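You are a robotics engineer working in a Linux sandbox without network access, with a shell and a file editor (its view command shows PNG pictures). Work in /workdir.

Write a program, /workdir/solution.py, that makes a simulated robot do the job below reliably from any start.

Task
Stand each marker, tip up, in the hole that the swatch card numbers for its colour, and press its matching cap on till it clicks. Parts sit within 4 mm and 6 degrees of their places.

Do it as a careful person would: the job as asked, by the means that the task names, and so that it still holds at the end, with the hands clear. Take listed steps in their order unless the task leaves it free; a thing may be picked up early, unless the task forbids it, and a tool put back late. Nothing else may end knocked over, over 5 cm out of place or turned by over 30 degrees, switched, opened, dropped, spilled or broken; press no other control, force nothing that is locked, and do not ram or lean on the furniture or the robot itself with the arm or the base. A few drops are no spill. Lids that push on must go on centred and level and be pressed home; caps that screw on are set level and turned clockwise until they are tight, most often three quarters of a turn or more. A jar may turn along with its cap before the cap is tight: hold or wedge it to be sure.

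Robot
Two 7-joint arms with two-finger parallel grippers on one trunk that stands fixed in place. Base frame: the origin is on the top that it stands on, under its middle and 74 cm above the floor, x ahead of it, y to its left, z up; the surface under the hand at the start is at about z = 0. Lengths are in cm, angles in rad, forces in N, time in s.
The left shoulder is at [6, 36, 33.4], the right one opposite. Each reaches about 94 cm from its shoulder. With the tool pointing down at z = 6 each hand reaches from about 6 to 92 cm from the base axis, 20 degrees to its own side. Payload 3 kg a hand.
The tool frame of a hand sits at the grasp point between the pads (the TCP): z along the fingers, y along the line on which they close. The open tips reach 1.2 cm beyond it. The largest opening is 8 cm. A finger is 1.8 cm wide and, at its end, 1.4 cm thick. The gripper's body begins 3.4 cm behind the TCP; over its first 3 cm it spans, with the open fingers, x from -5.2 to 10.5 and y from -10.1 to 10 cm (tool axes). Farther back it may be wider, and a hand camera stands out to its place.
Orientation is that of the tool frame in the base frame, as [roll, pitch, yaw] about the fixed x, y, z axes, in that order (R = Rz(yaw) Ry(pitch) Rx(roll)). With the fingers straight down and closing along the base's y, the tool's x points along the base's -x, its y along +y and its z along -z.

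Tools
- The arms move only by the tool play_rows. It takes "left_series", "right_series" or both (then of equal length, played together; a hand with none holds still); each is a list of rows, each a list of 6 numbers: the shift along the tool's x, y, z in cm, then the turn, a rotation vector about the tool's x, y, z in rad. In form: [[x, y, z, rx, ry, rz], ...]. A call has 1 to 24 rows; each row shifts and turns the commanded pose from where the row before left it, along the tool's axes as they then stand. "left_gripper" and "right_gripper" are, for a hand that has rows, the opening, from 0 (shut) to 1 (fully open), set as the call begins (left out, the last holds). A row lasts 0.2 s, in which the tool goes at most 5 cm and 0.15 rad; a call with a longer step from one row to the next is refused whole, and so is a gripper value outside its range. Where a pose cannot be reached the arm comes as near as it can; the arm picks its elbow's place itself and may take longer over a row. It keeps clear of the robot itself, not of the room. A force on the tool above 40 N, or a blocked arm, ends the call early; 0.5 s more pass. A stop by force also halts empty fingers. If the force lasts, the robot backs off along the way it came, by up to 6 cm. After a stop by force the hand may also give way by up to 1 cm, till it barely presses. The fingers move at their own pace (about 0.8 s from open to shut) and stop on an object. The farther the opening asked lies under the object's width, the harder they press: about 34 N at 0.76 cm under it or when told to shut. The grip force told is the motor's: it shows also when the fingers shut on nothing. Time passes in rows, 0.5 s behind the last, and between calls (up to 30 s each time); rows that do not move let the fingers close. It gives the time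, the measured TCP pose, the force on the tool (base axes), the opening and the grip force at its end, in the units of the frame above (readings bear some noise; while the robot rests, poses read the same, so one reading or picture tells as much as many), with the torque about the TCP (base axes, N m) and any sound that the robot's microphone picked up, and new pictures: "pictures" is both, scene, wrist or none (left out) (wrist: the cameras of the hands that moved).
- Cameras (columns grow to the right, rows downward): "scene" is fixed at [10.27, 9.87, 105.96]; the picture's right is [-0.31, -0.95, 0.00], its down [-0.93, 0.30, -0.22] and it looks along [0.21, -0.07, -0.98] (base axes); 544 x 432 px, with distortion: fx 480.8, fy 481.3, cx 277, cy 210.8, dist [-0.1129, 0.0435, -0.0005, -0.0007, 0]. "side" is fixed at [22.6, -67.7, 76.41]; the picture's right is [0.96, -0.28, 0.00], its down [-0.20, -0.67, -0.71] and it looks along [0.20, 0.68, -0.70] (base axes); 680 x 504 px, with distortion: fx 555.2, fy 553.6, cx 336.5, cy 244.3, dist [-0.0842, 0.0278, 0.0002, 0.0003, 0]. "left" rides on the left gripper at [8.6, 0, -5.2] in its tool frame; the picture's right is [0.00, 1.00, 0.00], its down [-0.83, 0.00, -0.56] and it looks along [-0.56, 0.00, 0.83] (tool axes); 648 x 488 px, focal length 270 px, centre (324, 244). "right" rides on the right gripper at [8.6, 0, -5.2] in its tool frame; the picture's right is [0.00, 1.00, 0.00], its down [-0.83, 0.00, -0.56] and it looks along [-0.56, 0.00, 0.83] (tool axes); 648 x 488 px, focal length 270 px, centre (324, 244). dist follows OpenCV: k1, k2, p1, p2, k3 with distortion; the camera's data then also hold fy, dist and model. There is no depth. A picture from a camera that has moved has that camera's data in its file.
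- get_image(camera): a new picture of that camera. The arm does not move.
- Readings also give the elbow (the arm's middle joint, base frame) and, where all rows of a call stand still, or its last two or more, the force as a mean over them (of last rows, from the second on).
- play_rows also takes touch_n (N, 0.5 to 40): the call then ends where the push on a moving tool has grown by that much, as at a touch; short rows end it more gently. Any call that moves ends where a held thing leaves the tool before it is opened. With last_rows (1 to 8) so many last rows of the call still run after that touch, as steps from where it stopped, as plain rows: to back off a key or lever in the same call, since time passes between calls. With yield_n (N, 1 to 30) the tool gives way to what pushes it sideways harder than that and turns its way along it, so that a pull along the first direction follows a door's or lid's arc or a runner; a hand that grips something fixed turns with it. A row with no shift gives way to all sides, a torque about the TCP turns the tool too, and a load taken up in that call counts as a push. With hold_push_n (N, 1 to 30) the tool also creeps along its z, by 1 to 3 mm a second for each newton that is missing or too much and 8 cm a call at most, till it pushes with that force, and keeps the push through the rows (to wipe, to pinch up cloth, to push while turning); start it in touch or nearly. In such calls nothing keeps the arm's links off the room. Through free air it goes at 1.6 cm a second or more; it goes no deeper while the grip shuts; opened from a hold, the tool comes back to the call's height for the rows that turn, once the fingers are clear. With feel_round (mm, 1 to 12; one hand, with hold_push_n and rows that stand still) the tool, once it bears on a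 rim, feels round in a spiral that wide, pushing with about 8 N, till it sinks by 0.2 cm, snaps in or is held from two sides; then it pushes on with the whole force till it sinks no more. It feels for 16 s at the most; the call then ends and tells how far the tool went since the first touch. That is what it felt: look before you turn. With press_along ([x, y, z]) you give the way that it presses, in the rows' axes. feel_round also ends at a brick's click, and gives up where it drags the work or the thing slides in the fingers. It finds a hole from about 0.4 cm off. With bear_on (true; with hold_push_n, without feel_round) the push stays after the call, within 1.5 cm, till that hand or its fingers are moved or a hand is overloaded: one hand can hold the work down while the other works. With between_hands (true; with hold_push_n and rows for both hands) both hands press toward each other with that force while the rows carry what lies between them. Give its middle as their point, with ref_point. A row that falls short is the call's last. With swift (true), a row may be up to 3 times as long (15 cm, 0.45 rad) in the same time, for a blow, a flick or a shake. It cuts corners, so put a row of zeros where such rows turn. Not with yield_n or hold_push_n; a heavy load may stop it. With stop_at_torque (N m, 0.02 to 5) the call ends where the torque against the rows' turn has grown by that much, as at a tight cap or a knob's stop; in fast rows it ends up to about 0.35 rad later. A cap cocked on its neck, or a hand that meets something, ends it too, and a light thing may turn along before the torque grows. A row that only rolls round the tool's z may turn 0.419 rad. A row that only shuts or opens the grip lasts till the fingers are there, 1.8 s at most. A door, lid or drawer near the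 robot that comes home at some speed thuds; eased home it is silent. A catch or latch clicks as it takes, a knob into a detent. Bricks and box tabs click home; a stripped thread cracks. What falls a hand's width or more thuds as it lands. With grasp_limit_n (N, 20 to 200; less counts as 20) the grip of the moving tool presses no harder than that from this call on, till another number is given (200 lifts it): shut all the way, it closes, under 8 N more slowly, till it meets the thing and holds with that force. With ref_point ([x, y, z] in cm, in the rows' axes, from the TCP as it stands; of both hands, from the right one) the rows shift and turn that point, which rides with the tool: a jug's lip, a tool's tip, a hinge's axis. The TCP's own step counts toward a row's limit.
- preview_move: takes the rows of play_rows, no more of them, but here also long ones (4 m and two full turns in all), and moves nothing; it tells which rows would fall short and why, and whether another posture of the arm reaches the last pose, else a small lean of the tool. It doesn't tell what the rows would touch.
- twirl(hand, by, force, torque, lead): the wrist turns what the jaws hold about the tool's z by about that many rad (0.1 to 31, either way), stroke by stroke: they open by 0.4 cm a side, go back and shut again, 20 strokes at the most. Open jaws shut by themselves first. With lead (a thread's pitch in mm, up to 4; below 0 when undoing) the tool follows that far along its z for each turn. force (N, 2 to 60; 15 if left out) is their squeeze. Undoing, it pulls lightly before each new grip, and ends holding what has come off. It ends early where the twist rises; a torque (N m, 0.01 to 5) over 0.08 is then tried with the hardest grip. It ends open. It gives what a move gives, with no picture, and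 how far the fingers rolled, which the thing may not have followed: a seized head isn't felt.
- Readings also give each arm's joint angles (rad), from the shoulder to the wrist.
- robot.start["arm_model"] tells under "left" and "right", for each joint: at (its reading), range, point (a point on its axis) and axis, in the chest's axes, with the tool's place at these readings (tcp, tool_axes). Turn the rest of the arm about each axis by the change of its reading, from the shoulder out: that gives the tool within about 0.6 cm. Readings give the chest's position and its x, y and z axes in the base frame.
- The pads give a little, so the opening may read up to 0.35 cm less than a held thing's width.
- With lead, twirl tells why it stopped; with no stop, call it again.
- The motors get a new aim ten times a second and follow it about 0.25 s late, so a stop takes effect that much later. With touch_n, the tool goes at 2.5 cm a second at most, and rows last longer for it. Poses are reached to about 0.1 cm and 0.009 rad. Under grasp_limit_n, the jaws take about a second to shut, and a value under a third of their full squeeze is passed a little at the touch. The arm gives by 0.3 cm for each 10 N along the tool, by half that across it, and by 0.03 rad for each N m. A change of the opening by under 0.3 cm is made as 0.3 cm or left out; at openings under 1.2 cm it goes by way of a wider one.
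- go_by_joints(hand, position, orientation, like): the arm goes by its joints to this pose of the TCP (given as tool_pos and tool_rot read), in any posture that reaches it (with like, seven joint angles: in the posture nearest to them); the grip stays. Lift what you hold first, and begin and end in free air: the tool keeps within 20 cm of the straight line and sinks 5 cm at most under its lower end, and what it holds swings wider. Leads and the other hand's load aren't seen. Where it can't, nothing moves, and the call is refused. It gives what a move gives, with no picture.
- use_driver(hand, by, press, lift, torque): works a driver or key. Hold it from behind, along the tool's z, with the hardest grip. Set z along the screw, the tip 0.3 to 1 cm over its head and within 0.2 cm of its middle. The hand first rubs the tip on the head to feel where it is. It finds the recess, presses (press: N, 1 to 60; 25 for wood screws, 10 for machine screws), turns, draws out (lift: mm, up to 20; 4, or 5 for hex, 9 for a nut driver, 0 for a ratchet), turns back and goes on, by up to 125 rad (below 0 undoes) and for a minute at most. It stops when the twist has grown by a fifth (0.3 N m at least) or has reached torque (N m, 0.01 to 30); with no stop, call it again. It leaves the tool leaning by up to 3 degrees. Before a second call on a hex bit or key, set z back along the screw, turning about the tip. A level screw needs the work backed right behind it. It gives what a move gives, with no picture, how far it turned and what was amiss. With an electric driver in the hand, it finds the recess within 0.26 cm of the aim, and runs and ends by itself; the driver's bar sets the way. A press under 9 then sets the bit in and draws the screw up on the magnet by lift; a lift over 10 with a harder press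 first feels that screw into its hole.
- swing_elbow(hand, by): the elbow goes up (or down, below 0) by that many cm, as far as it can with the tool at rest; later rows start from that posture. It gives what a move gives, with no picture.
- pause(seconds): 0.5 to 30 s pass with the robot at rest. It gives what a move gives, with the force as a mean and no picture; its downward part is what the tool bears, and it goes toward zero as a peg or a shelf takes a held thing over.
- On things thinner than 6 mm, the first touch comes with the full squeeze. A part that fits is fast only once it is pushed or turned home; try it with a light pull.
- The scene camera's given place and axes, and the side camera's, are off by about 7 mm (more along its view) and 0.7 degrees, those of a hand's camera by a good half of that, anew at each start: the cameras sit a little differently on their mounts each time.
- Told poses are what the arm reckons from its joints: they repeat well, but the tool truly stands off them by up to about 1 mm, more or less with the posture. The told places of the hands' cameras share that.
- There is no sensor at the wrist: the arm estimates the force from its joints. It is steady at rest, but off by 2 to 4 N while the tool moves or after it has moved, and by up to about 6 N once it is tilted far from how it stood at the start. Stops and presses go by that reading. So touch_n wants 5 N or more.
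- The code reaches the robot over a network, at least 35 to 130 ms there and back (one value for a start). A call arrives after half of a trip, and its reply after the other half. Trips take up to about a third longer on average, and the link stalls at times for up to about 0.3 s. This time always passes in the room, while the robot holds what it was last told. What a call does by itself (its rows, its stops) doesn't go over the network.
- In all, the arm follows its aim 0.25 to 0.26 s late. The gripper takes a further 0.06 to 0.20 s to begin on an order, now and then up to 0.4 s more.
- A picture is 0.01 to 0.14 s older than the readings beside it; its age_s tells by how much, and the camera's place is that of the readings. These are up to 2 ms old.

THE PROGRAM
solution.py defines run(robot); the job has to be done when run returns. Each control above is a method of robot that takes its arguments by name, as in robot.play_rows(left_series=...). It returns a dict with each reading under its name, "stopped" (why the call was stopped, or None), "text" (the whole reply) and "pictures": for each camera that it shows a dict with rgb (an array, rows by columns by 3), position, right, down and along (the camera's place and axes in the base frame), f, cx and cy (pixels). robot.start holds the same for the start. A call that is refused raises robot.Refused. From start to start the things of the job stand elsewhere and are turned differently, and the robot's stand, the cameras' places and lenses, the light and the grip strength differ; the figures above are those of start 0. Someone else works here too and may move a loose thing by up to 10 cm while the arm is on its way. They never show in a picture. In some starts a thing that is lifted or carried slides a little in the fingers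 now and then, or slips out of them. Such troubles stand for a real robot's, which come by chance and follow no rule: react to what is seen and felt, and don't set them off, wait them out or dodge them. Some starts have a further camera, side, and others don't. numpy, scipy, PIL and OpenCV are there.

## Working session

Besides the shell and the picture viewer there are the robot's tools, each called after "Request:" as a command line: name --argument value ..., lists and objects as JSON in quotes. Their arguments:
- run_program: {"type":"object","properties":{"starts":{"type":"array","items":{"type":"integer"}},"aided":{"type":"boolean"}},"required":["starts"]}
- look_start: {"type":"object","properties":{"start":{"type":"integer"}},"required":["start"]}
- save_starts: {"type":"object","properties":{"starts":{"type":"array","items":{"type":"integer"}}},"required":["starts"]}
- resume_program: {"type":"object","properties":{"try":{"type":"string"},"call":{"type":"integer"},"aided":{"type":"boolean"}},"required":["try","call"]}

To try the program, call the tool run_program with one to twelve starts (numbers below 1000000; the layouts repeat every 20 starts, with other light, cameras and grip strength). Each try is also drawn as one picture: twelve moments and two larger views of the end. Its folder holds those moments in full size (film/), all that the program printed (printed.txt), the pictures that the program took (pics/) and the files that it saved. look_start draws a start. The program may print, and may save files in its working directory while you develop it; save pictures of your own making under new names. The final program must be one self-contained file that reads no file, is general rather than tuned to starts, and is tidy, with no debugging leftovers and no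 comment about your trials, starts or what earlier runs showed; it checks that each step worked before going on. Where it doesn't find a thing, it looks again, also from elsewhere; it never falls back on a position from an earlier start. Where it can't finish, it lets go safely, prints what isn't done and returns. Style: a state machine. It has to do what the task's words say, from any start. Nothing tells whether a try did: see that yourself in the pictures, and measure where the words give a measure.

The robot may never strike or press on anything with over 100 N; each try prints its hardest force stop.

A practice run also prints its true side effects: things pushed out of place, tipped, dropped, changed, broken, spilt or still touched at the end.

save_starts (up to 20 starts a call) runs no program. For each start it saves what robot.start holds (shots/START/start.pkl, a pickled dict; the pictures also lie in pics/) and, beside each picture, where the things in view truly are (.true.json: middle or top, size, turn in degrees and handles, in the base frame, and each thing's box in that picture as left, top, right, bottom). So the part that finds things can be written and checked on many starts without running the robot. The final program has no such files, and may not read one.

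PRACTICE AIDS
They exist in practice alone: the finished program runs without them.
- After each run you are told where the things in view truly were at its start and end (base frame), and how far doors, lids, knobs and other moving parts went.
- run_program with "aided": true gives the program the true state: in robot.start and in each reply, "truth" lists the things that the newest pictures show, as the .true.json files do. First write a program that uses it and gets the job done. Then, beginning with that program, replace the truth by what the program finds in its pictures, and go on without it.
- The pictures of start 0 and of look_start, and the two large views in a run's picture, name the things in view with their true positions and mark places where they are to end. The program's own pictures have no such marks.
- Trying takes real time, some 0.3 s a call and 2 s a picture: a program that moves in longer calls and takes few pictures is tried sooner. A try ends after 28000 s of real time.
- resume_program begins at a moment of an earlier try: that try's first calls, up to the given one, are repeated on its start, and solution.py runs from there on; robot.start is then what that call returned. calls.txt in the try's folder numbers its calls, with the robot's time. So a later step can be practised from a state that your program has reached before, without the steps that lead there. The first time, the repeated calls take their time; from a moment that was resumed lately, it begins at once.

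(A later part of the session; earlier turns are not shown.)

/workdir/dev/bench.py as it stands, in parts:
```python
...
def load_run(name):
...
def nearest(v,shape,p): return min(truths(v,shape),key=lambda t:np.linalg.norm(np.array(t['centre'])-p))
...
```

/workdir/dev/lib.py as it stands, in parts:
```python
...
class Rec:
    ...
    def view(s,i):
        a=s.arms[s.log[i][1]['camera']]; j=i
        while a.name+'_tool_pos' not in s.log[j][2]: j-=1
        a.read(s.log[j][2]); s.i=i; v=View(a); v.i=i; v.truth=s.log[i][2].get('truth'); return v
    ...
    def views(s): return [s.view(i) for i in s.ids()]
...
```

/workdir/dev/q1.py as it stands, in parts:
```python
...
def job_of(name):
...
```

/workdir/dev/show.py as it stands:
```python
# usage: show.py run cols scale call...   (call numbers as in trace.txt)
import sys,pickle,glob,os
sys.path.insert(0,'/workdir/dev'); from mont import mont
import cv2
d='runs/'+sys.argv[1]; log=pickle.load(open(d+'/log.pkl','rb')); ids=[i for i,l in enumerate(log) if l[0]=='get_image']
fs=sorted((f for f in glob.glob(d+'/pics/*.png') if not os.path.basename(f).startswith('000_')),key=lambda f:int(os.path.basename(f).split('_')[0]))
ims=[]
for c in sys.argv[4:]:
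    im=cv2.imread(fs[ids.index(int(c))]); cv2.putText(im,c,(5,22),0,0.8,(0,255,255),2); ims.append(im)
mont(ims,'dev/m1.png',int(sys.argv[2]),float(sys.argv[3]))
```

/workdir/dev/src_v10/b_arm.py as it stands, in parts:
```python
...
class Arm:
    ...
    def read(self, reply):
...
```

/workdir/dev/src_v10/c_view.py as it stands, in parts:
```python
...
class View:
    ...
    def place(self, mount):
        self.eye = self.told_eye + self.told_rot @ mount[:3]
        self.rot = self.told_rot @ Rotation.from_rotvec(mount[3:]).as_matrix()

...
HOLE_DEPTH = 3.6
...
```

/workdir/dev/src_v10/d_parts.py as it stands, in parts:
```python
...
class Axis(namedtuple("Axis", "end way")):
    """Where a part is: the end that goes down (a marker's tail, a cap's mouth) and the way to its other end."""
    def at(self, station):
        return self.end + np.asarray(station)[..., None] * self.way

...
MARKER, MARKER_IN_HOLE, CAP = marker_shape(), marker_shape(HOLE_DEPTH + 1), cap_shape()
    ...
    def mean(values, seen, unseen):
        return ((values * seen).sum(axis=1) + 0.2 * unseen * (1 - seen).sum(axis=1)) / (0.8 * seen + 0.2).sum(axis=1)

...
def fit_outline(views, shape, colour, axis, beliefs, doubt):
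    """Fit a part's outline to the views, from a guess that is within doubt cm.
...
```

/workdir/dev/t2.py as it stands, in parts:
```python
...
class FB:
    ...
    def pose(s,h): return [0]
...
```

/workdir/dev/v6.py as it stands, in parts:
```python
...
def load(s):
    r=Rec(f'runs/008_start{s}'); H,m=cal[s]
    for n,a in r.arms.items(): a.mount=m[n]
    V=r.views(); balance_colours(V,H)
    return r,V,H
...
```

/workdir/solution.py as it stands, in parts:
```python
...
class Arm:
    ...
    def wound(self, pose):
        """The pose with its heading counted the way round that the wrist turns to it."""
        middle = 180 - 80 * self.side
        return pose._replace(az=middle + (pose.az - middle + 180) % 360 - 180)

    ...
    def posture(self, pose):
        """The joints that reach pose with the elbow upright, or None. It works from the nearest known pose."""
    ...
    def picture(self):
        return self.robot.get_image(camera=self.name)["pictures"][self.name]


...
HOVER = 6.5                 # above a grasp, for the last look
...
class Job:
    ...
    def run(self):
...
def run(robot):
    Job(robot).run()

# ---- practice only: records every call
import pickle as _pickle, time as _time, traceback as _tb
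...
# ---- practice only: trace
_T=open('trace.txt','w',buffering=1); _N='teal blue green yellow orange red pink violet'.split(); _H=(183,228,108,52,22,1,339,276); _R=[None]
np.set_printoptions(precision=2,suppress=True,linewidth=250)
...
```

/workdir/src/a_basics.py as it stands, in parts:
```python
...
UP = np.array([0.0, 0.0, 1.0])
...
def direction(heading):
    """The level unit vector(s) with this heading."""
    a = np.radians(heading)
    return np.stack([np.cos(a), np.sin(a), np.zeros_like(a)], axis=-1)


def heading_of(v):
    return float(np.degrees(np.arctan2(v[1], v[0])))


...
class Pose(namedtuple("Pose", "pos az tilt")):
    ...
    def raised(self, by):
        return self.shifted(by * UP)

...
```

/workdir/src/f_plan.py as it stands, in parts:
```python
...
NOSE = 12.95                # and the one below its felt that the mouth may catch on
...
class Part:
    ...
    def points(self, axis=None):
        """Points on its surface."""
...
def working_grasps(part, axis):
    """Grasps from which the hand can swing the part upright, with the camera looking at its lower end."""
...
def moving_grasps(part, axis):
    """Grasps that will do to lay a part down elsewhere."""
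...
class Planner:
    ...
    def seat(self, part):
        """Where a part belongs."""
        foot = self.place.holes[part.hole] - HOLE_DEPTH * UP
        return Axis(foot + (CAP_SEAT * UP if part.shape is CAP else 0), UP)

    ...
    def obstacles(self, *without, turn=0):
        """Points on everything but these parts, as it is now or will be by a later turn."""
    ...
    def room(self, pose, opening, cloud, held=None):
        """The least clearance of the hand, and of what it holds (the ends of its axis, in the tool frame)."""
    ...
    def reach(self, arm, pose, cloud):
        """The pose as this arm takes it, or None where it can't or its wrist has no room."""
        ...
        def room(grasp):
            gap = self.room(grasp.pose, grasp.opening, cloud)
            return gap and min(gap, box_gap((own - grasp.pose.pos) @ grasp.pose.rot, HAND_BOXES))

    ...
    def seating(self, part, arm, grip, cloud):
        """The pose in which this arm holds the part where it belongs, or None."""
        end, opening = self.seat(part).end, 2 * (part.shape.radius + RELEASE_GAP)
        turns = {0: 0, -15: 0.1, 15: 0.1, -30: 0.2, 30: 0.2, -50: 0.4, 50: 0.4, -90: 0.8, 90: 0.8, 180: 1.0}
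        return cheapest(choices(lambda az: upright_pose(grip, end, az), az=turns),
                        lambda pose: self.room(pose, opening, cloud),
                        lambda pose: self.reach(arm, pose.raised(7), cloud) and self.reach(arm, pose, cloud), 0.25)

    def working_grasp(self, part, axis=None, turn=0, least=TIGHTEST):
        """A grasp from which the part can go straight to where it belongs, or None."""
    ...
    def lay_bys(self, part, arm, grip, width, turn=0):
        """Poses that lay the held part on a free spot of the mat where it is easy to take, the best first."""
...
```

```bash
cd /workdir; sed -n '/^ 21[0-9].*PICK cviolet/,/^ 237/p;/^ 27[0-9].*PICK cviolet/,/^ 292/p;/^ 33[0-9].*PICK cviolet/,/CONFIRM cviolet/p' runs/011_start34/trace.txt | cut -c1-150; awk '$1>=205 && $1<=360' runs/011_start34/trace.txt | grep -E "fit_held|PRESS|feel" | cut -c1-150;  python3 dev/show.py 011_start34 3 0.65 213 215 229 237 284 292
```

```text
 276   496 PICK cviolet -> CARRY w 1.27  cpu 0
 282   509     fit_held cviolet sup 0.64 dend [ 0.1  -0.02  0.06] dang 0.2 err [ 0.09 -0.02 -0.09] tilt 1/1
 282   509 CARRY cviolet -> PRESS w 1.27  cpu 1
 284   510     fit_held cviolet sup 0.67 dend [ 0.1  -0.01  0.06] dang 0.3 err [ 0.15  0.03 -0.17] tilt 0/0
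 284   510     fit_standing mviolet sup 0.66 end [24.72 -7.69  1.7 ] top [24.74 -7.65 16.  ] err [-0.47  0.03 -0.05] tilt 0/5
 286   514     feel 6.0 free left [-0.08 -0.04 -0.01] F [-2.4 -2.1 -0.4]  
 287   515     feel 6.0 free left [-0.07  0.01  0.06] F [-1.5 -1.7 -0.1]  
 288   518     feel 20 touch left [-0.08  0.05  1.45] F [-0.8 -1.7  3.1]  
 289   520     feel 33 touch left [-0.08  0.1   1.45] F [-1.9 -0.3  3. ]  
 291   524 PRESS cviolet -> CONFIRM w 2.27  cpu 0
 292   524     fit_standing cviolet sup 0.14 end [24.71 -7.37 12.98] top [24.7  -7.2  17.58] err [  0.   -13.99   0.48] tilt 2/0
 206   375     feel 6.0 free left [-0.02  0.04  0.03] F [-0.4  0.3  0.7]  
 213   388     fit_held cviolet sup 0.65 dend [ 0.05 -0.05  0.03] dang 0.2 err [ 0.02  0.03 -0.01] tilt 0/0
 213   388 CARRY cviolet -> PRESS w 1.30  cpu 0
 215   390     fit_held cviolet sup 0.77 dend [ 0.55 -0.03 -0.45] dang 8.6 err [ 0.34 -0.   -0.32] tilt 9/1
 217   393     feel 6.0 touch left [ 0.04 -0.05  0.69] F [0.  0.6 2.3]  
 220   397     feel 6.0 touch left [-0.    0.06  0.69] F [-0.6 -1.8  0.9]  
 223   401     feel 6.0 free left [ 0.02  0.04 -0.04] F [-1.1  0.5  0.4]  
 224   402     feel 6.0 free left [ 0.03 -0.02 -0.02] F [-1.   1.3  1.1]  
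 225   406     feel 20 free left [ 0.02 -0.05  0.08] F [ 0.1 -2.   1.3]  
 226   406     feel 33 free left [ 0.05 -0.02  0.01] F [-0.9 -0.9  0.2]  
 229   410     fit_held cviolet sup 0.83 dend [ 0.34 -0.01 -0.12] dang 3.9 err [ 0.09  0.04 -0.24] tilt 4/8
 231   414     feel 6.0 free left [-0.01  0.04  0.03] F [-0.1 -0.1  0. ]  
 232   415     feel 6.0 free left [-0.03  0.03 -0.01] F [-1.2 -1.4 -0.2]  
 233   418     feel 20 touch left [-0.03  0.09  1.39] F [-1.1 -1.   3. ]  
 234   420     feel 33 touch left [0.04 0.04 1.37] F [ 0.4 -1.5  3. ]  
 236   424 PRESS cviolet -> CONFIRM w 2.39  cpu 1
 274   494     feel 6.0 free left [-0.02  0.01  0.06] F [-0.1 -1.1 -0.6]  
 282   509     fit_held cviolet sup 0.64 dend [ 0.1  -0.02  0.06] dang 0.2 err [ 0.09 -0.02 -0.09] tilt 1/1
 282   509 CARRY cviolet -> PRESS w 1.27  cpu 1
 284   510     fit_held cviolet sup 0.67 dend [ 0.1  -0.01  0.06] dang 0.3 err [ 0.15  0.03 -0.17] tilt 0/0
 286   514     feel 6.0 free left [-0.08 -0.04 -0.01] F [-2.4 -2.1 -0.4]  
 287   515     feel 6.0 free left [-0.07  0.01  0.06] F [-1.5 -1.7 -0.1]  
 288   518     feel 20 touch left [-0.08  0.05  1.45] F [-0.8 -1.7  3.1]  
 289   520     feel 33 touch left [-0.08  0.1   1.45] F [-1.9 -0.3  3. ]  
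 291   524 PRESS cviolet -> CONFIRM w 2.27  cpu 0
 341   613     feel 6.0 free left [-0.06 -0.01  0.04] F [-0.2 -1.8  1.9]  
 347   624     feel 6.0 touch left [ 0.   -0.04  0.02] F [ 0.2 -0.5  2.3]  
```

View /workdir/dev/m1.png

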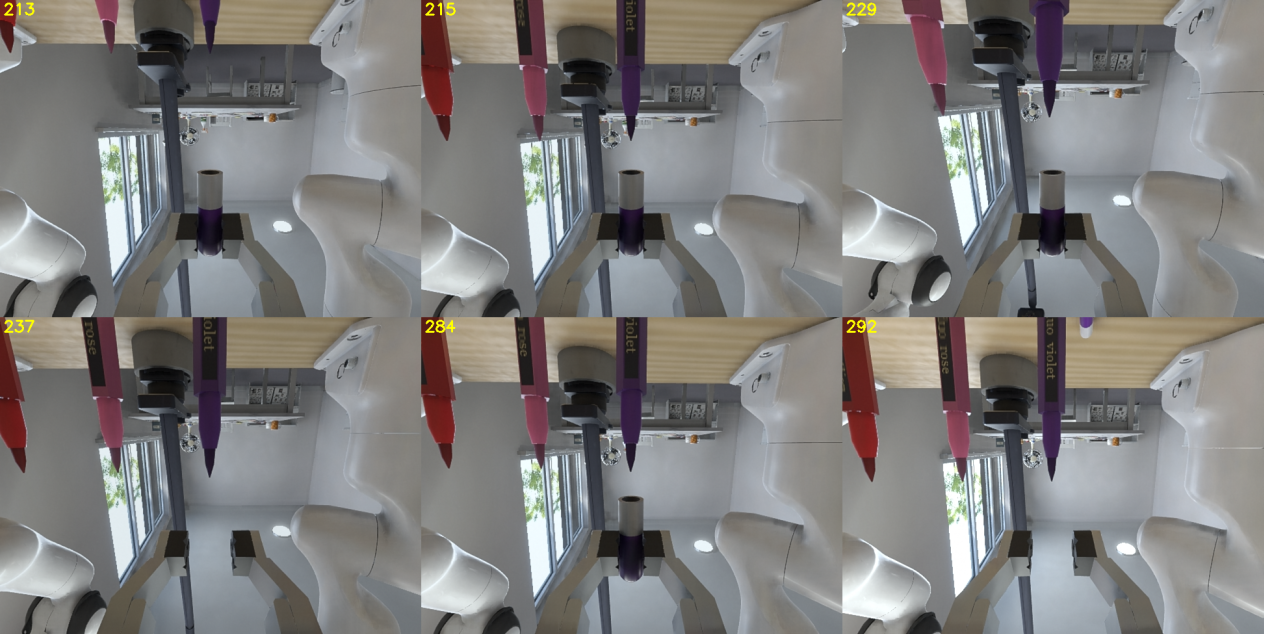

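```bash
cd /workdir; export OMP_NUM_THREADS=1; (python3 dev/b10.py dev/h3.pkl 011_start{21,27,29,31,32,34} > dev/o1.txt 2>&1 &) ; timeout 570 python3 dev/b10.py dev/h4.pkl 011_start{35,37,38,43,48,56} > dev/o2.txt 2>&1; cat dev/o1.txt dev/o2.txt; ls -la dev/h3.pkl dev/h4.pkl; cat dev/b11.py
```

```text
-rw-r--r-- 1 agent agent 37964 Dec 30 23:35 dev/h4.pkl
import pickle,numpy as np
np.set_printoptions(precision=2,suppress=True,linewidth=200)
O=pickle.load(open('dev/h1.pkl','rb'))+pickle.load(open('dev/h2.pkl','rb'))
for k in 'mc':
  for mode in('nom','slid'):
    A=np.array([o[4:] for o in O if o[2][0]==k and o[3]==mode]); d=A[:,3]-A[:,2]
    print(k,mode,len(A),'stayed sup q',np.quantile(A[:,2],[0,.1,.5,.9]),'diff q',np.quantile(d,[0,.1,.5,.9,1]),'err stayed',np.quantile(A[:,4],[.5,.9,1]),'err slid',np.quantile(A[:,5],[.5,.9,1]))
    for m in(0.05,0.1,0.15,0.2,0.3):
        e=np.where((d>m)&(A[:,2]<0.9),A[:,5],A[:,4]); print('    margin',m,'err>0.25: %.2f  >0.5: %.2f'%((e>.25).mean(),(e>.5).mean()))ls: cannot access 'dev/h3.pkl': No such file or directory
```

```bash
cd /workdir; export OMP_NUM_THREADS=1; sleep 20; ls -la dev/h3.pkl; cat > dev/b11.py <<'E'
import pickle,numpy as np
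np.set_printoptions(precision=2,suppress=True,linewidth=200)
O=pickle.load(open('dev/h3.pkl','rb'))+pickle.load(open('dev/h4.pkl','rb'))
for k in 'mc':
  for mode in('nom','slid'):
    A=np.array([o[4:] for o in O if o[2][0]==k and o[3]==mode]); d=A[:,3]-A[:,2]
    print(k,mode,len(A),'stayed sup q',np.quantile(A[:,2],[0,.1,.5,.9]),'diff q',np.quantile(d,[0,.1,.5,.9,1]),'err stayed',np.quantile(A[:,4],[.5,.9,1]),'err slid',np.quantile(A[:,5],[.5,.9,1]))
    for m,lo in((0.1,0),(0.15,0),(0.2,0),(0.25,0),(0.3,0),(.2,.8),(9,0)):
        e=np.where((d>m)&(A[:,2]<0.9)&(A[:,3]>lo),A[:,5],A[:,4]); print('    margin',m,lo,'err>0.25: %.3f  >0.4: %.3f'%((e>.25).mean(),(e>.4).mean()))
E
python3 dev/b11.py
cat > dev/b12.py <<'E'
# marker before the cap goes on: one view with a strong belief against two views
exec(open('/workdir/dev/bench.py').read())
out=[]
def fit2(part,views,seat,tol,start=None):
    toward=direction(heading_of(views[-1].eye-seat.end)); across=np.cross(UP,toward)
    b=[(s,w,seat.at(s)@w,t) for s,w,t in((0,UP,tol[0]),(HOLE_DEPTH,toward,tol[1]),(HOLE_DEPTH,across,.08),(0,toward,tol[2]),(0,across,.15))]
    return fit_outline(views,MARKER_IN_HOLE,part.colour,start or seat,b,0.9)
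for name in sys.argv[2:]:
    r=load_run(name); F=r.fits
    for k,(i,kind,n,line) in enumerate(F):
        if kind=='fit_standing' and n[0]=='m' and F[k-1][1]=='fit_held' and F[k-1][0]==i:
            j=next(F[q][0] for q in range(k-2,0,-1) if F[q][1]=='fit_held' and F[q-1][0]!=F[q][0] and F[q+1][0]!=F[q][0])
            p=r.parts[n]; v0,v1=r.view(j),r.view(i); seat=Axis(r.place.holes[p.hole]-HOLE_DEPTH*UP,UP); t=nearest(v1,MARKER,seat.at(7.15))
            tw=direction(heading_of(v1.eye-seat.end)); res=[]
            for V,tol in(([v1],(.5,.04,.02)),([v0,v1],(.5,.04,.02)),([v0,v1],(.5,.08,.15)),([v0,v1],(.05,.08,.15)),([v1],(.05,.08,.15)),([v0],(.05,.08,.15))):
                a,s=fit2(p,V,seat,tol); d=a.at(NOSE)-seat.at(NOSE); res.append((d@tw,d@np.cross(UP,tw),s))
            out.append((name,i,n,t['tilt'],(np.array(t['centre'])-seat.at(7.15))@tw,np.array(res)))
pickle.dump(out,open(sys.argv[1],'wb'))
E
(python3 dev/b12.py dev/h5.pkl 011_start{21,27,29,31,32,34} > dev/o1.txt 2>&1 &) ; python3 dev/b12.py dev/h6.pkl 011_start{35,37,38,43,48,56}; sleep 15; cat dev/o1.txt; cat > dev/b13.py <<'E'
import pickle,numpy as np
np.set_printoptions(precision=2,suppress=True,linewidth=200)
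O=pickle.load(open('dev/h5.pkl','rb'))+pickle.load(open('dev/h6.pkl','rb'))
U=np.array([o[5] for o in O if o[3]==0]); print(len(U),'mean\n',U.mean(0),'\nstd\n',U.std(0),'\nmax',np.abs(U[:,:,0]).max(0),'minsup',U[:,:,2].min(0))
for o in O:
    if o[3]>0: print(o[:4],'%.2f'%o[4],o[5][:,0],o[5][:,2])
E
python3 dev/b13.py
```

```text
-rw-r--r-- 1 agent agent 40056 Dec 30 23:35 dev/h3.pkl
m nom 189 stayed sup q [0.49 0.73 0.87 0.95] diff q [-0.05 -0.    0.01  0.04  0.1 ] err stayed [0.1  0.2  0.32] err slid [0.12 0.85 1.61]
    margin 0.1 0 err>0.25: 0.042  >0.4: 0.005
    margin 0.15 0 err>0.25: 0.037  >0.4: 0.000
    margin 0.2 0 err>0.25: 0.037  >0.4: 0.000
    margin 0.25 0 err>0.25: 0.037  >0.4: 0.000
    margin 0.3 0 err>0.25: 0.037  >0.4: 0.000
    margin 0.2 0.8 err>0.25: 0.037  >0.4: 0.000
    margin 9 0 err>0.25: 0.037  >0.4: 0.000
m slid 189 stayed sup q [0.24 0.56 0.79 0.91] diff q [-0.06  0.    0.07  0.27  0.48] err stayed [0.48 1.46 2.22] err slid [0.12 0.83 1.69]
    margin 0.1 0 err>0.25: 0.397  >0.4: 0.354
    margin 0.15 0 err>0.25: 0.476  >0.4: 0.439
    margin 0.2 0 err>0.25: 0.529  >0.4: 0.492
    margin 0.25 0 err>0.25: 0.529  >0.4: 0.492
    margin 0.3 0 err>0.25: 0.545  >0.4: 0.508
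    margin 0.2 0.8 err>0.25: 0.519  >0.4: 0.481
    margin 9 0 err>0.25: 0.566  >0.4: 0.529
c nom 183 stayed sup q [0.43 0.72 0.85 0.96] diff q [-0.1  -0.    0.04  0.19  0.46] err stayed [0.06 0.11 0.23] err slid [0.15 0.31 1.21]
    margin 0.1 0 err>0.25: 0.055  >0.4: 0.011
    margin 0.15 0 err>0.25: 0.027  >0.4: 0.011
    margin 0.2 0 err>0.25: 0.016  >0.4: 0.005
    margin 0.25 0 err>0.25: 0.011  >0.4: 0.005
    margin 0.3 0 err>0.25: 0.005  >0.4: 0.000
    margin 0.2 0.8 err>0.25: 0.016  >0.4: 0.005
    margin 9 0 err>0.25: 0.000  >0.4: 0.000
c slid 183 stayed sup q [0.   0.32 0.75 0.89] diff q [-0.09  0.    0.17  0.62  0.89] err stayed [0.33 0.68 0.8 ] err slid [0.17 0.31 0.66]
    margin 0.1 0 err>0.25: 0.257  >0.4: 0.098
    margin 0.15 0 err>0.25: 0.344  >0.4: 0.186
    margin 0.2 0 err>0.25: 0.426  >0.4: 0.273
    margin 0.25 0 err>0.25: 0.486  >0.4: 0.328
    margin 0.3 0 err>0.25: 0.503  >0.4: 0.350
    margin 0.2 0.8 err>0.25: 0.426  >0.4: 0.268
    margin 9 0 err>0.25: 0.557  >0.4: 0.443
94 mean
 [[-0.03 -0.01  0.78]
 [-0.02 -0.01  0.82]
 [-0.03 -0.01  0.82]
 [-0.07 -0.01  0.81]
 [-0.16 -0.01  0.78]
 [-0.09 -0.01  0.86]] 
std
 [[0.05 0.06 0.15]
 [0.06 0.05 0.12]
 [0.09 0.05 0.12]
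 [0.08 0.05 0.12]
 [0.13 0.06 0.15]
 [0.08 0.06 0.08]] 
max [0.13 0.19 0.28 0.28 0.47 0.29] minsup [0.48 0.53 0.53 0.53 0.44 0.59]
('011_start29', 328, 'mred', 1) -0.03 [ 0.02  0.02  0.02 -0.06 -0.17 -0.11] [0.86 0.87 0.87 0.9  0.89 0.93]
('011_start34', 229, 'mviolet', 5) 0.48 [ 0.03 -0.23 -0.31 -0.21  0.54 -0.09] [0.87 0.82 0.85 0.85 0.69 0.85]
('011_start34', 284, 'mviolet', 5) 0.48 [ 0.02 -0.02  0.96  0.86  0.57  0.82] [0.66 0.64 0.61 0.61 0.56 0.74]
('011_start56', 205, 'mred', 1) -0.06 [-0.   -0.1  -0.15 -0.21 -0.19 -0.26] [0.86 0.87 0.88 0.87 0.86 0.88]
```

```bash
cd /workdir; export OMP_NUM_THREADS=1; cat > dev/q4.py <<'E'
exec(open('/workdir/dev/q1.py').read().split("if __name__")[0])
r,j=job_of('011_start56'); P=j.planner; p=j.by['mviolet']; a=j.arms[0]
for n in('mred','morange','mpink'): q=j.by[n]; q.axis=P.seat(q); q.home=True
print(P.working_grasp(p)); cl=P.obstacles(p)
seen=set()
for cost,g in working_grasps(p,p.axis):
    k=round(g.pose.tilt),round(-g.grip.end@g.grip.way,1),round(g.pose.pos[2],1)
    if g.opening>2.5: continue
    s=P.seating(p,a,g.grip,cl); print(k,'room %.2f'%P.room(g.pose,g.opening,cl),s and s.az,end=' | ')
print()
for cost,g in islice(moving_grasps(p,p.axis),6):
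    print(g.pose,P.room(g.pose,g.opening,cl),[bool(P.reach(a,g.pose.raised(z),cl)) for z in(0,6.5,16)],next(P.lay_bys(p,a,g.grip,g.width),None))
im=np.full((700,1000,3),255,np.uint8)
for q in np.concatenate([j.place.points,p.points()]):
    cv2.circle(im,(int(500-(q[1]-20)*40),int(350-(q[0]-27)*40)),3,(0,0,int(min(255,q[2]*90))),-1)
cv2.imwrite('dev/m1.png',im)
E
python3 dev/q4.py
```

```text
Grasp(arm=<__main__.Arm object at 0x7fdf44c1b4d0>, pose=Pose(pos=array([27.88, 24.07,  3.51]), az=179.884587887804, tilt=np.float64(40.00873288676682)), opening=np.float64(2.8), grip=Axis(end=array([ 5.78, -0.  ,  6.18]), way=array([-0.77, -0.  , -0.64])), width=1.24)
(40, np.float64(8.4), np.float64(3.1)) room 0.30 0 | (40, np.float64(8.4), np.float64(3.3)) room 0.42 0 | (45, np.float64(8.4), np.float64(3.1)) room 0.33 0 | (40, np.float64(9.4), np.float64(3.1)) room 0.00 0 | (33, np.float64(8.4), np.float64(3.1)) room 0.21 0 | (40, np.float64(10.3), np.float64(3.1)) room 0.00 0 | (45, np.float64(8.4), np.float64(3.3)) room 0.47 0 | (40, np.float64(9.4), np.float64(3.3)) room 0.00 0 | (45, np.float64(9.4), np.float64(3.1)) room 0.00 0 | (33, np.float64(8.4), np.float64(3.3)) room 0.32 0 | (40, np.float64(8.4), np.float64(3.5)) room 0.57 0 | (40, np.float64(10.3), np.float64(3.3)) room 0.00 0 | (40, np.float64(10.7), np.float64(3.1)) room 0.00 0 | (45, np.float64(10.3), np.float64(3.1)) room 0.00 0 | (33, np.float64(9.4), np.float64(3.1)) room 0.00 0 | (45, np.float64(9.4), np.float64(3.3)) room 0.00 0 | (33, np.float64(10.3), np.float64(3.1)) room 0.00 0 | (40, np.float64(10.7), np.float64(3.3)) room 0.15 0 | (40, np.float64(7.4), np.float64(3.1)) room 0.72 0 | (45, np.float64(8.4), np.float64(3.5)) room 0.63 0 | (45, np.float64(10.3), np.float64(3.3)) room 0.00 0 | (45, np.float64(10.7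), np.float64(3.1)) room 0.00 0 | (33, np.float64(9.4), np.float64(3.3)) room 0.00 0 | (26, np.float64(8.4), np.float64(3.1)) room 0.11 0 | (40, np.float64(9.4), np.float64(3.5)) room 0.16 0 | (33, np.float64(8.4), np.float64(3.5)) room 0.44 0 | (33, np.float64(10.3), np.float64(3.3)) room 0.00 0 | (33, np.float64(10.7), np.float64(3.1)) room 0.04 0 | (40, np.float64(10.3), np.float64(3.5)) room 0.16 0 | (40, np.float64(7.4), np.float64(3.3)) room 0.90 0 | (45, np.float64(10.7), np.float64(3.3)) room 0.08 0 | (45, np.float64(7.4), np.float64(3.1)) room 0.56 0 | (26, np.float64(8.4), np.float64(3.3)) room 0.19 0 | (45, np.float64(9.4), np.float64(3.5)) room 0.15 0 | (33, np.float64(10.7), np.float64(3.3)) room 0.21 0 | (33, np.float64(7.4), np.float64(3.1)) room 0.88 0 | (26, np.float64(9.4), np.float64(3.1)) room 0.00 0 | (40, np.float64(10.7), np.float64(3.5)) room 0.32 0 | (45, np.float64(10.3), np.float64(3.5)) room 0.15 0 | (33, np.float64(9.4), np.float64(3.5)) room 0.15 0 | (45, np.float64(7.4), np.float64(3.3)) room 0.74 0 | (26, np.float64(10.3), np.float64(3.1)) room 0.00 0 | (33, np.float64(10.3), np.float64(3.5)) room 0.18 0 | (33, np.float64(7.4), np.float64(3.3)) room 0.97 0 | (26, np.float64(9.4), np.float64(3.3)) room 0.00 0 | (40, np.float64(7.4), np.float64(3.5)) room 1.00 0 | (45, np.float64(10.7), np.float64(3.5)) room 0.24 0 | (26, np.float64(8.4), np.float64(3.5)) room 0.29 0 | (26, np.float64(10.7), np.float64(3.1)) room 0.05 0 | (26, np.float64(10.3), np.float64(3.3)) room 0.06 0 | (33, np.float64(10.7), np.float64(3.5)) room 0.39 0 | (45, np.float64(7.4), np.float64(3.5)) room 0.94 0 | (26, np.float64(10.7), np.float64(3.3)) room 0.23 0 | (26, np.float64(7.4), np.float64(3.1)) room 0.88 None | (33, np.float64(7.4), np.float64(3.5)) room 1.09 0 | (26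, np.float64(9.4), np.float64(3.5)) room 0.15 0 | (26, np.float64(10.3), np.float64(3.5)) room 0.25 0 | (26, np.float64(7.4), np.float64(3.3)) room 1.01 None | (26, np.float64(10.7), np.float64(3.5)) room 0.43 0 | (26, np.float64(7.4), np.float64(3.5)) room 1.18 None | 
Pose(pos=array([26.63, 24.08,  3.16]), az=179.884587887804, tilt=np.float64(0.008732886766822212)) 0.8887503623121583 [False, False, False] None
Pose(pos=array([26.63, 24.08,  3.16]), az=-0.11541211219600563, tilt=np.float64(-0.008732886766822212)) 0.8887503623121581 [False, False, False] None
Pose(pos=array([26.63, 24.08,  3.36]), az=179.884587887804, tilt=np.float64(-14.991267113233178)) 0.8246687746138683 [False, False, False] None
Pose(pos=array([26.63, 24.08,  3.36]), az=-0.11541211219600563, tilt=np.float64(-15.008732886766822)) 0.8373955313670223 [False, False, False] None
Pose(pos=array([26.63, 24.08,  3.36]), az=179.884587887804, tilt=np.float64(15.008732886766822)) 0.8373955313670226 [False, False, False] None
Pose(pos=array([26.63, 24.08,  3.36]), az=-0.11541211219600563, tilt=np.float64(14.991267113233178)) 0.8246687746138682 [False, False, False] None
```

View /workdir/dev/m1.png

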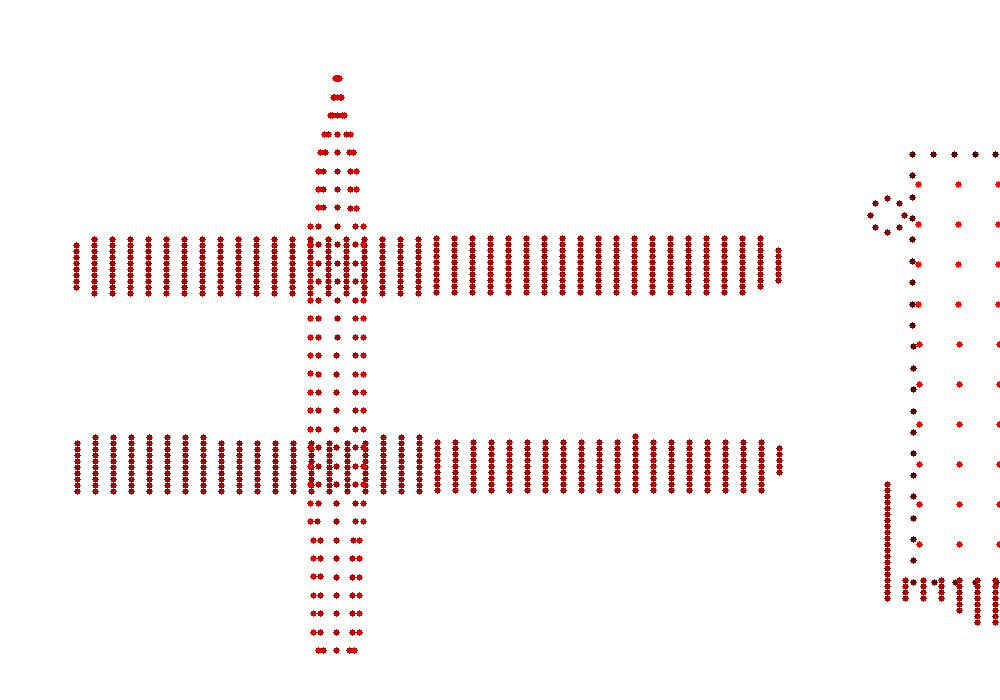

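```bash
cd /workdir; export OMP_NUM_THREADS=1; cat > dev/replay.py <<'E'
# replays a recorded run with the program that made it: G,job=replay(name,call)
import pickle,glob,os,cv2,numpy as np
np.set_printoptions(precision=2,suppress=True,linewidth=200)
class Stop(BaseException): pass
class Replay:
    class Refused(Exception): pass
    def __init__(s,d,upto):
        s.log=pickle.load(open(d+'/log.pkl','rb')); s.start=s.log[0][2]; s.i=0; s.upto=upto; s.n=0
        s.fs=sorted((f for f in glob.glob(d+'/pics/*.png') if not os.path.basename(f).startswith('000_')),key=lambda f:int(os.path.basename(f).split('_')[0]))
    def __getattr__(s,name):
        def call(**kw):
            s.i+=1
            if s.i>s.upto: raise Stop
            n,k,rep=s.log[s.i]; assert n==name,(s.i,n,name)
            if 'refused' in rep: raise s.Refused(rep['refused'])
            if name=='get_image':
                rep=dict(rep); c=kw['camera']; rep['pictures']={c:dict(rep['pictures'][c],rgb=cv2.imread(s.fs[s.n])[...,::-1].copy())}; s.n+=1
            return rep
        return call
def replay(name,upto):
    d='/workdir/runs/'+name; src=open(d+'/solution.py').read().split('# ---- practice only')[0]; G={}; exec(src,G)
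    job=G['Job'](Replay(d,upto))
    try: job.run()
    except Stop: pass
    N='teal blue green yellow orange red pink violet'.split(); H=(183,228,108,52,22,1,339,276)
    job.by={p.shape.name[0]+N[min(range(8),key=lambda i:abs(G['hue_gap'](p.colour.hue,H[i])))]:p for p in job.markers+job.caps}
    return G,job
E
cat > dev/q5.py <<'E'
exec(open('/workdir/dev/replay.py').read())
G,j=replay('011_start56',130); globals().update(G); P=j.planner; p=j.by['mviolet']; a=j.arms[0]; cl=P.obstacles(p)
print(p.axis,p.flat,p.sure,P.working_grasp(p))
for k in a.postures: print(k[0].pos,round(k[0].az),round(k[0].tilt),k[1])
for cost,g in islice(working_grasps(p,p.axis),0,30,3):
    print(g.pose.pos,g.pose.tilt,'room %.2f'%P.room(g.pose,g.opening,cl),[a.posture(a.wound(g.pose.raised(z))) for z in (0,HOVER)],P.seating(p,a,g.grip,cl))
print(a.joint_range.T)
E
python3 dev/q5.py
```

```text
Axis(end=array([19.45, 23.84,  2.99]), way=array([ 1.  ,  0.01, -0.03])) False True Grasp(arm=<Arm object at 0x7f954af034d0>, pose=Pose(pos=array([27.87, 23.95,  3.57]), az=180.72667800053398, tilt=np.float64(41.47650143565609)), opening=np.float64(2.8), grip=Axis(end=array([ 5.92, -0.  ,  6.01]), way=array([-0.77, -0.  , -0.64])), width=1.24)
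[50.23 35.99 36.29] 180 0 [-0.   -0.34 -0.    2.35 -0.    1.13 -0.  ]
[42.01  7.3  34.7 ] 180 -22 [ 0.73 -0.41  0.    2.54 -0.38  0.75  0.98]
[40. 40. 36.] 110 0 [-0.12 -0.67  0.    2.62  0.    1.19 -1.34]
[27.   14.82 19.  ] 145 8 [ 0.78 -0.46  0.    2.92  0.03  0.82  0.15]
[27.   13.81 26.61] 215 8 [ 0.75 -0.69  0.    2.88  0.16  0.99  1.26]
[40.76  3.4   2.68] 30 25 [ 0.78  0.46  0.    2.37 -1.16  0.46 -0.74]
[25.59 -7.67 22.22] 0 -65 [ 0.84  0.39  0.    1.97  0.75  1.69 -2.59]
[44.32  6.95 18.71] 36 32 [ 0.77  0.04  0.    2.47 -0.88  0.74 -1.05]
[45.49 24.91  2.44] 170 0 [ 0.27  0.36  0.    2.65 -0.    0.13  0.1 ]
[45.49 24.91  2.63] -10 -15 [ 0.27  0.38  0.    2.48  0.05  0.54 -3.09]
[37.22 -6.46  2.63] 0 -15 [ 0.9   0.56  0.    2.14  0.35  0.64 -2.54]
[39.28 36.33  1.51] -70 -15 [-0.06  0.31  0.    2.73 -0.96  0.31 -3.48]
[39.28 36.33  1.51] 110 15 [-0.06  0.31  0.    2.73 -0.96  0.31 -0.34]
[38.38 -9.84  2.7 ] 90 30 [ 1.03  0.76  0.    1.75 -0.29  1.11 -0.35]
[45.8  33.54  2.79] 126 -10 [ 0.21  0.36  0.    2.61  1.21  0.12 -1.93]
[34.71 30.69  2.63] 90 -15 [ 0.3   0.23  0.    2.82  1.53  0.25 -2.79]
[ 34.79 -17.31   2.63] 90 -15 [ 1.12  0.65  0.    2.08  0.6   0.2  -1.03]
[ 33.64 -22.06   2.63] 180 -15 [ 1.14  0.73  0.    1.87 -0.52  0.49  1.6 ]
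[30.2  15.05  3.51] 180 33 [0.6  0.3  0.   2.61 0.45 0.78 0.19]
[33.77 26.32 36.01] 155 21 [ 0.36 -0.57  0.    2.51 -0.03  1.57 -0.08]
[26.45  4.18 21.87] 31 -41 [ 0.72 -0.18  0.    2.63  0.79  1.1  -2.39]
[27.86 23.94  3.37] 41.47650143565609 room 0.49 [array([0.37, 0.29, 0.  , 2.69, 0.33, 0.87, 0.08]), array([0.35, 0.06, 0.  , 2.73, 0.28, 1.05, 0.14])] Pose(pos=array([25.27, -7.67, 10.07]), az=0, tilt=np.float64(-49.99999999999999))
[28.86 23.96  3.35] 41.47650143565609 room 0.00 [array([0.36, 0.3 , 0.  , 2.67, 0.32, 0.89, 0.08]), array([0.34, 0.08, 0.  , 2.7 , 0.27, 1.06, 0.14])] Pose(pos=array([25.27, -7.67, 11.07]), az=0, tilt=np.float64(-49.99999999999999))
[27.87 23.95  3.56] 46.47650143565609 room 0.65 [array([0.35, 0.33, 0.  , 2.64, 0.32, 0.97, 0.07]), array([0.34, 0.11, 0.  , 2.68, 0.28, 1.15, 0.13])] Pose(pos=array([25.46, -7.67, 10.07]), az=0, tilt=np.float64(-45.0))
[28.86 23.96  3.34] 46.47650143565609 room 0.00 [array([0.34, 0.35, 0.  , 2.61, 0.31, 0.98, 0.08]), array([0.33, 0.14, 0.  , 2.65, 0.27, 1.15, 0.13])] Pose(pos=array([25.26, -7.67, 11.07]), az=0, tilt=np.float64(-45.0))
[30.16 23.97  3.32] 41.47650143565609 room 0.12 [array([0.34, 0.32, 0.  , 2.63, 0.3 , 0.91, 0.08]), array([0.33, 0.11, 0.  , 2.67, 0.26, 1.08, 0.14])] Pose(pos=array([25.27, -7.67, 12.37]), az=0, tilt=np.float64(-49.99999999999999))
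[29.76 23.97  3.31] 46.47650143565609 room 0.00 [array([0.33, 0.36, 0.  , 2.58, 0.29, 1.  , 0.08]), array([0.32, 0.16, 0.  , 2.62, 0.26, 1.16, 0.13])] Pose(pos=array([25.26, -7.67, 11.97]), az=0, tilt=np.float64(-45.0))
[28.87 23.96  3.54] 46.47650143565609 room 0.19 [array([0.34, 0.35, 0.  , 2.61, 0.3 , 0.99, 0.08]), array([0.33, 0.13, 0.  , 2.65, 0.27, 1.16, 0.13])] Pose(pos=array([25.46, -7.67, 11.07]), az=0, tilt=np.float64(-45.0))
[30.17 23.97  3.52] 41.47650143565609 room 0.28 [array([0.34, 0.32, 0.  , 2.63, 0.3 , 0.91, 0.09]), array([0.33, 0.1 , 0.  , 2.67, 0.25, 1.08, 0.14])] Pose(pos=array([25.47, -7.67, 12.37]), az=0, tilt=np.float64(-49.99999999999999))
[29.77 23.97  3.51] 46.47650143565609 room 0.17 [array([0.33, 0.36, 0.  , 2.58, 0.29, 1.  , 0.08]), array([0.32, 0.15, 0.  , 2.62, 0.26, 1.17, 0.13])] Pose(pos=array([25.46, -7.67, 11.97]), az=0, tilt=np.float64(-45.0))
[28.87 23.96  3.55] 34.47650143565609 room 0.18 [array([0.39, 0.23, 0.  , 2.75, 0.33, 0.75, 0.09]), array([ 0.37, -0.01,  0.  ,  2.79,  0.26,  0.95,  0.16])] Pose(pos=array([25.47, -7.67, 11.07]), az=0, tilt=np.float64(-57.00000000000001))
[[-2.86 -1.73 -2.86  0.1  -2.86 -0.58 -3.65]
 [ 2.86  1.73  2.86  3.04  2.86  3.12  2.08]]
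```

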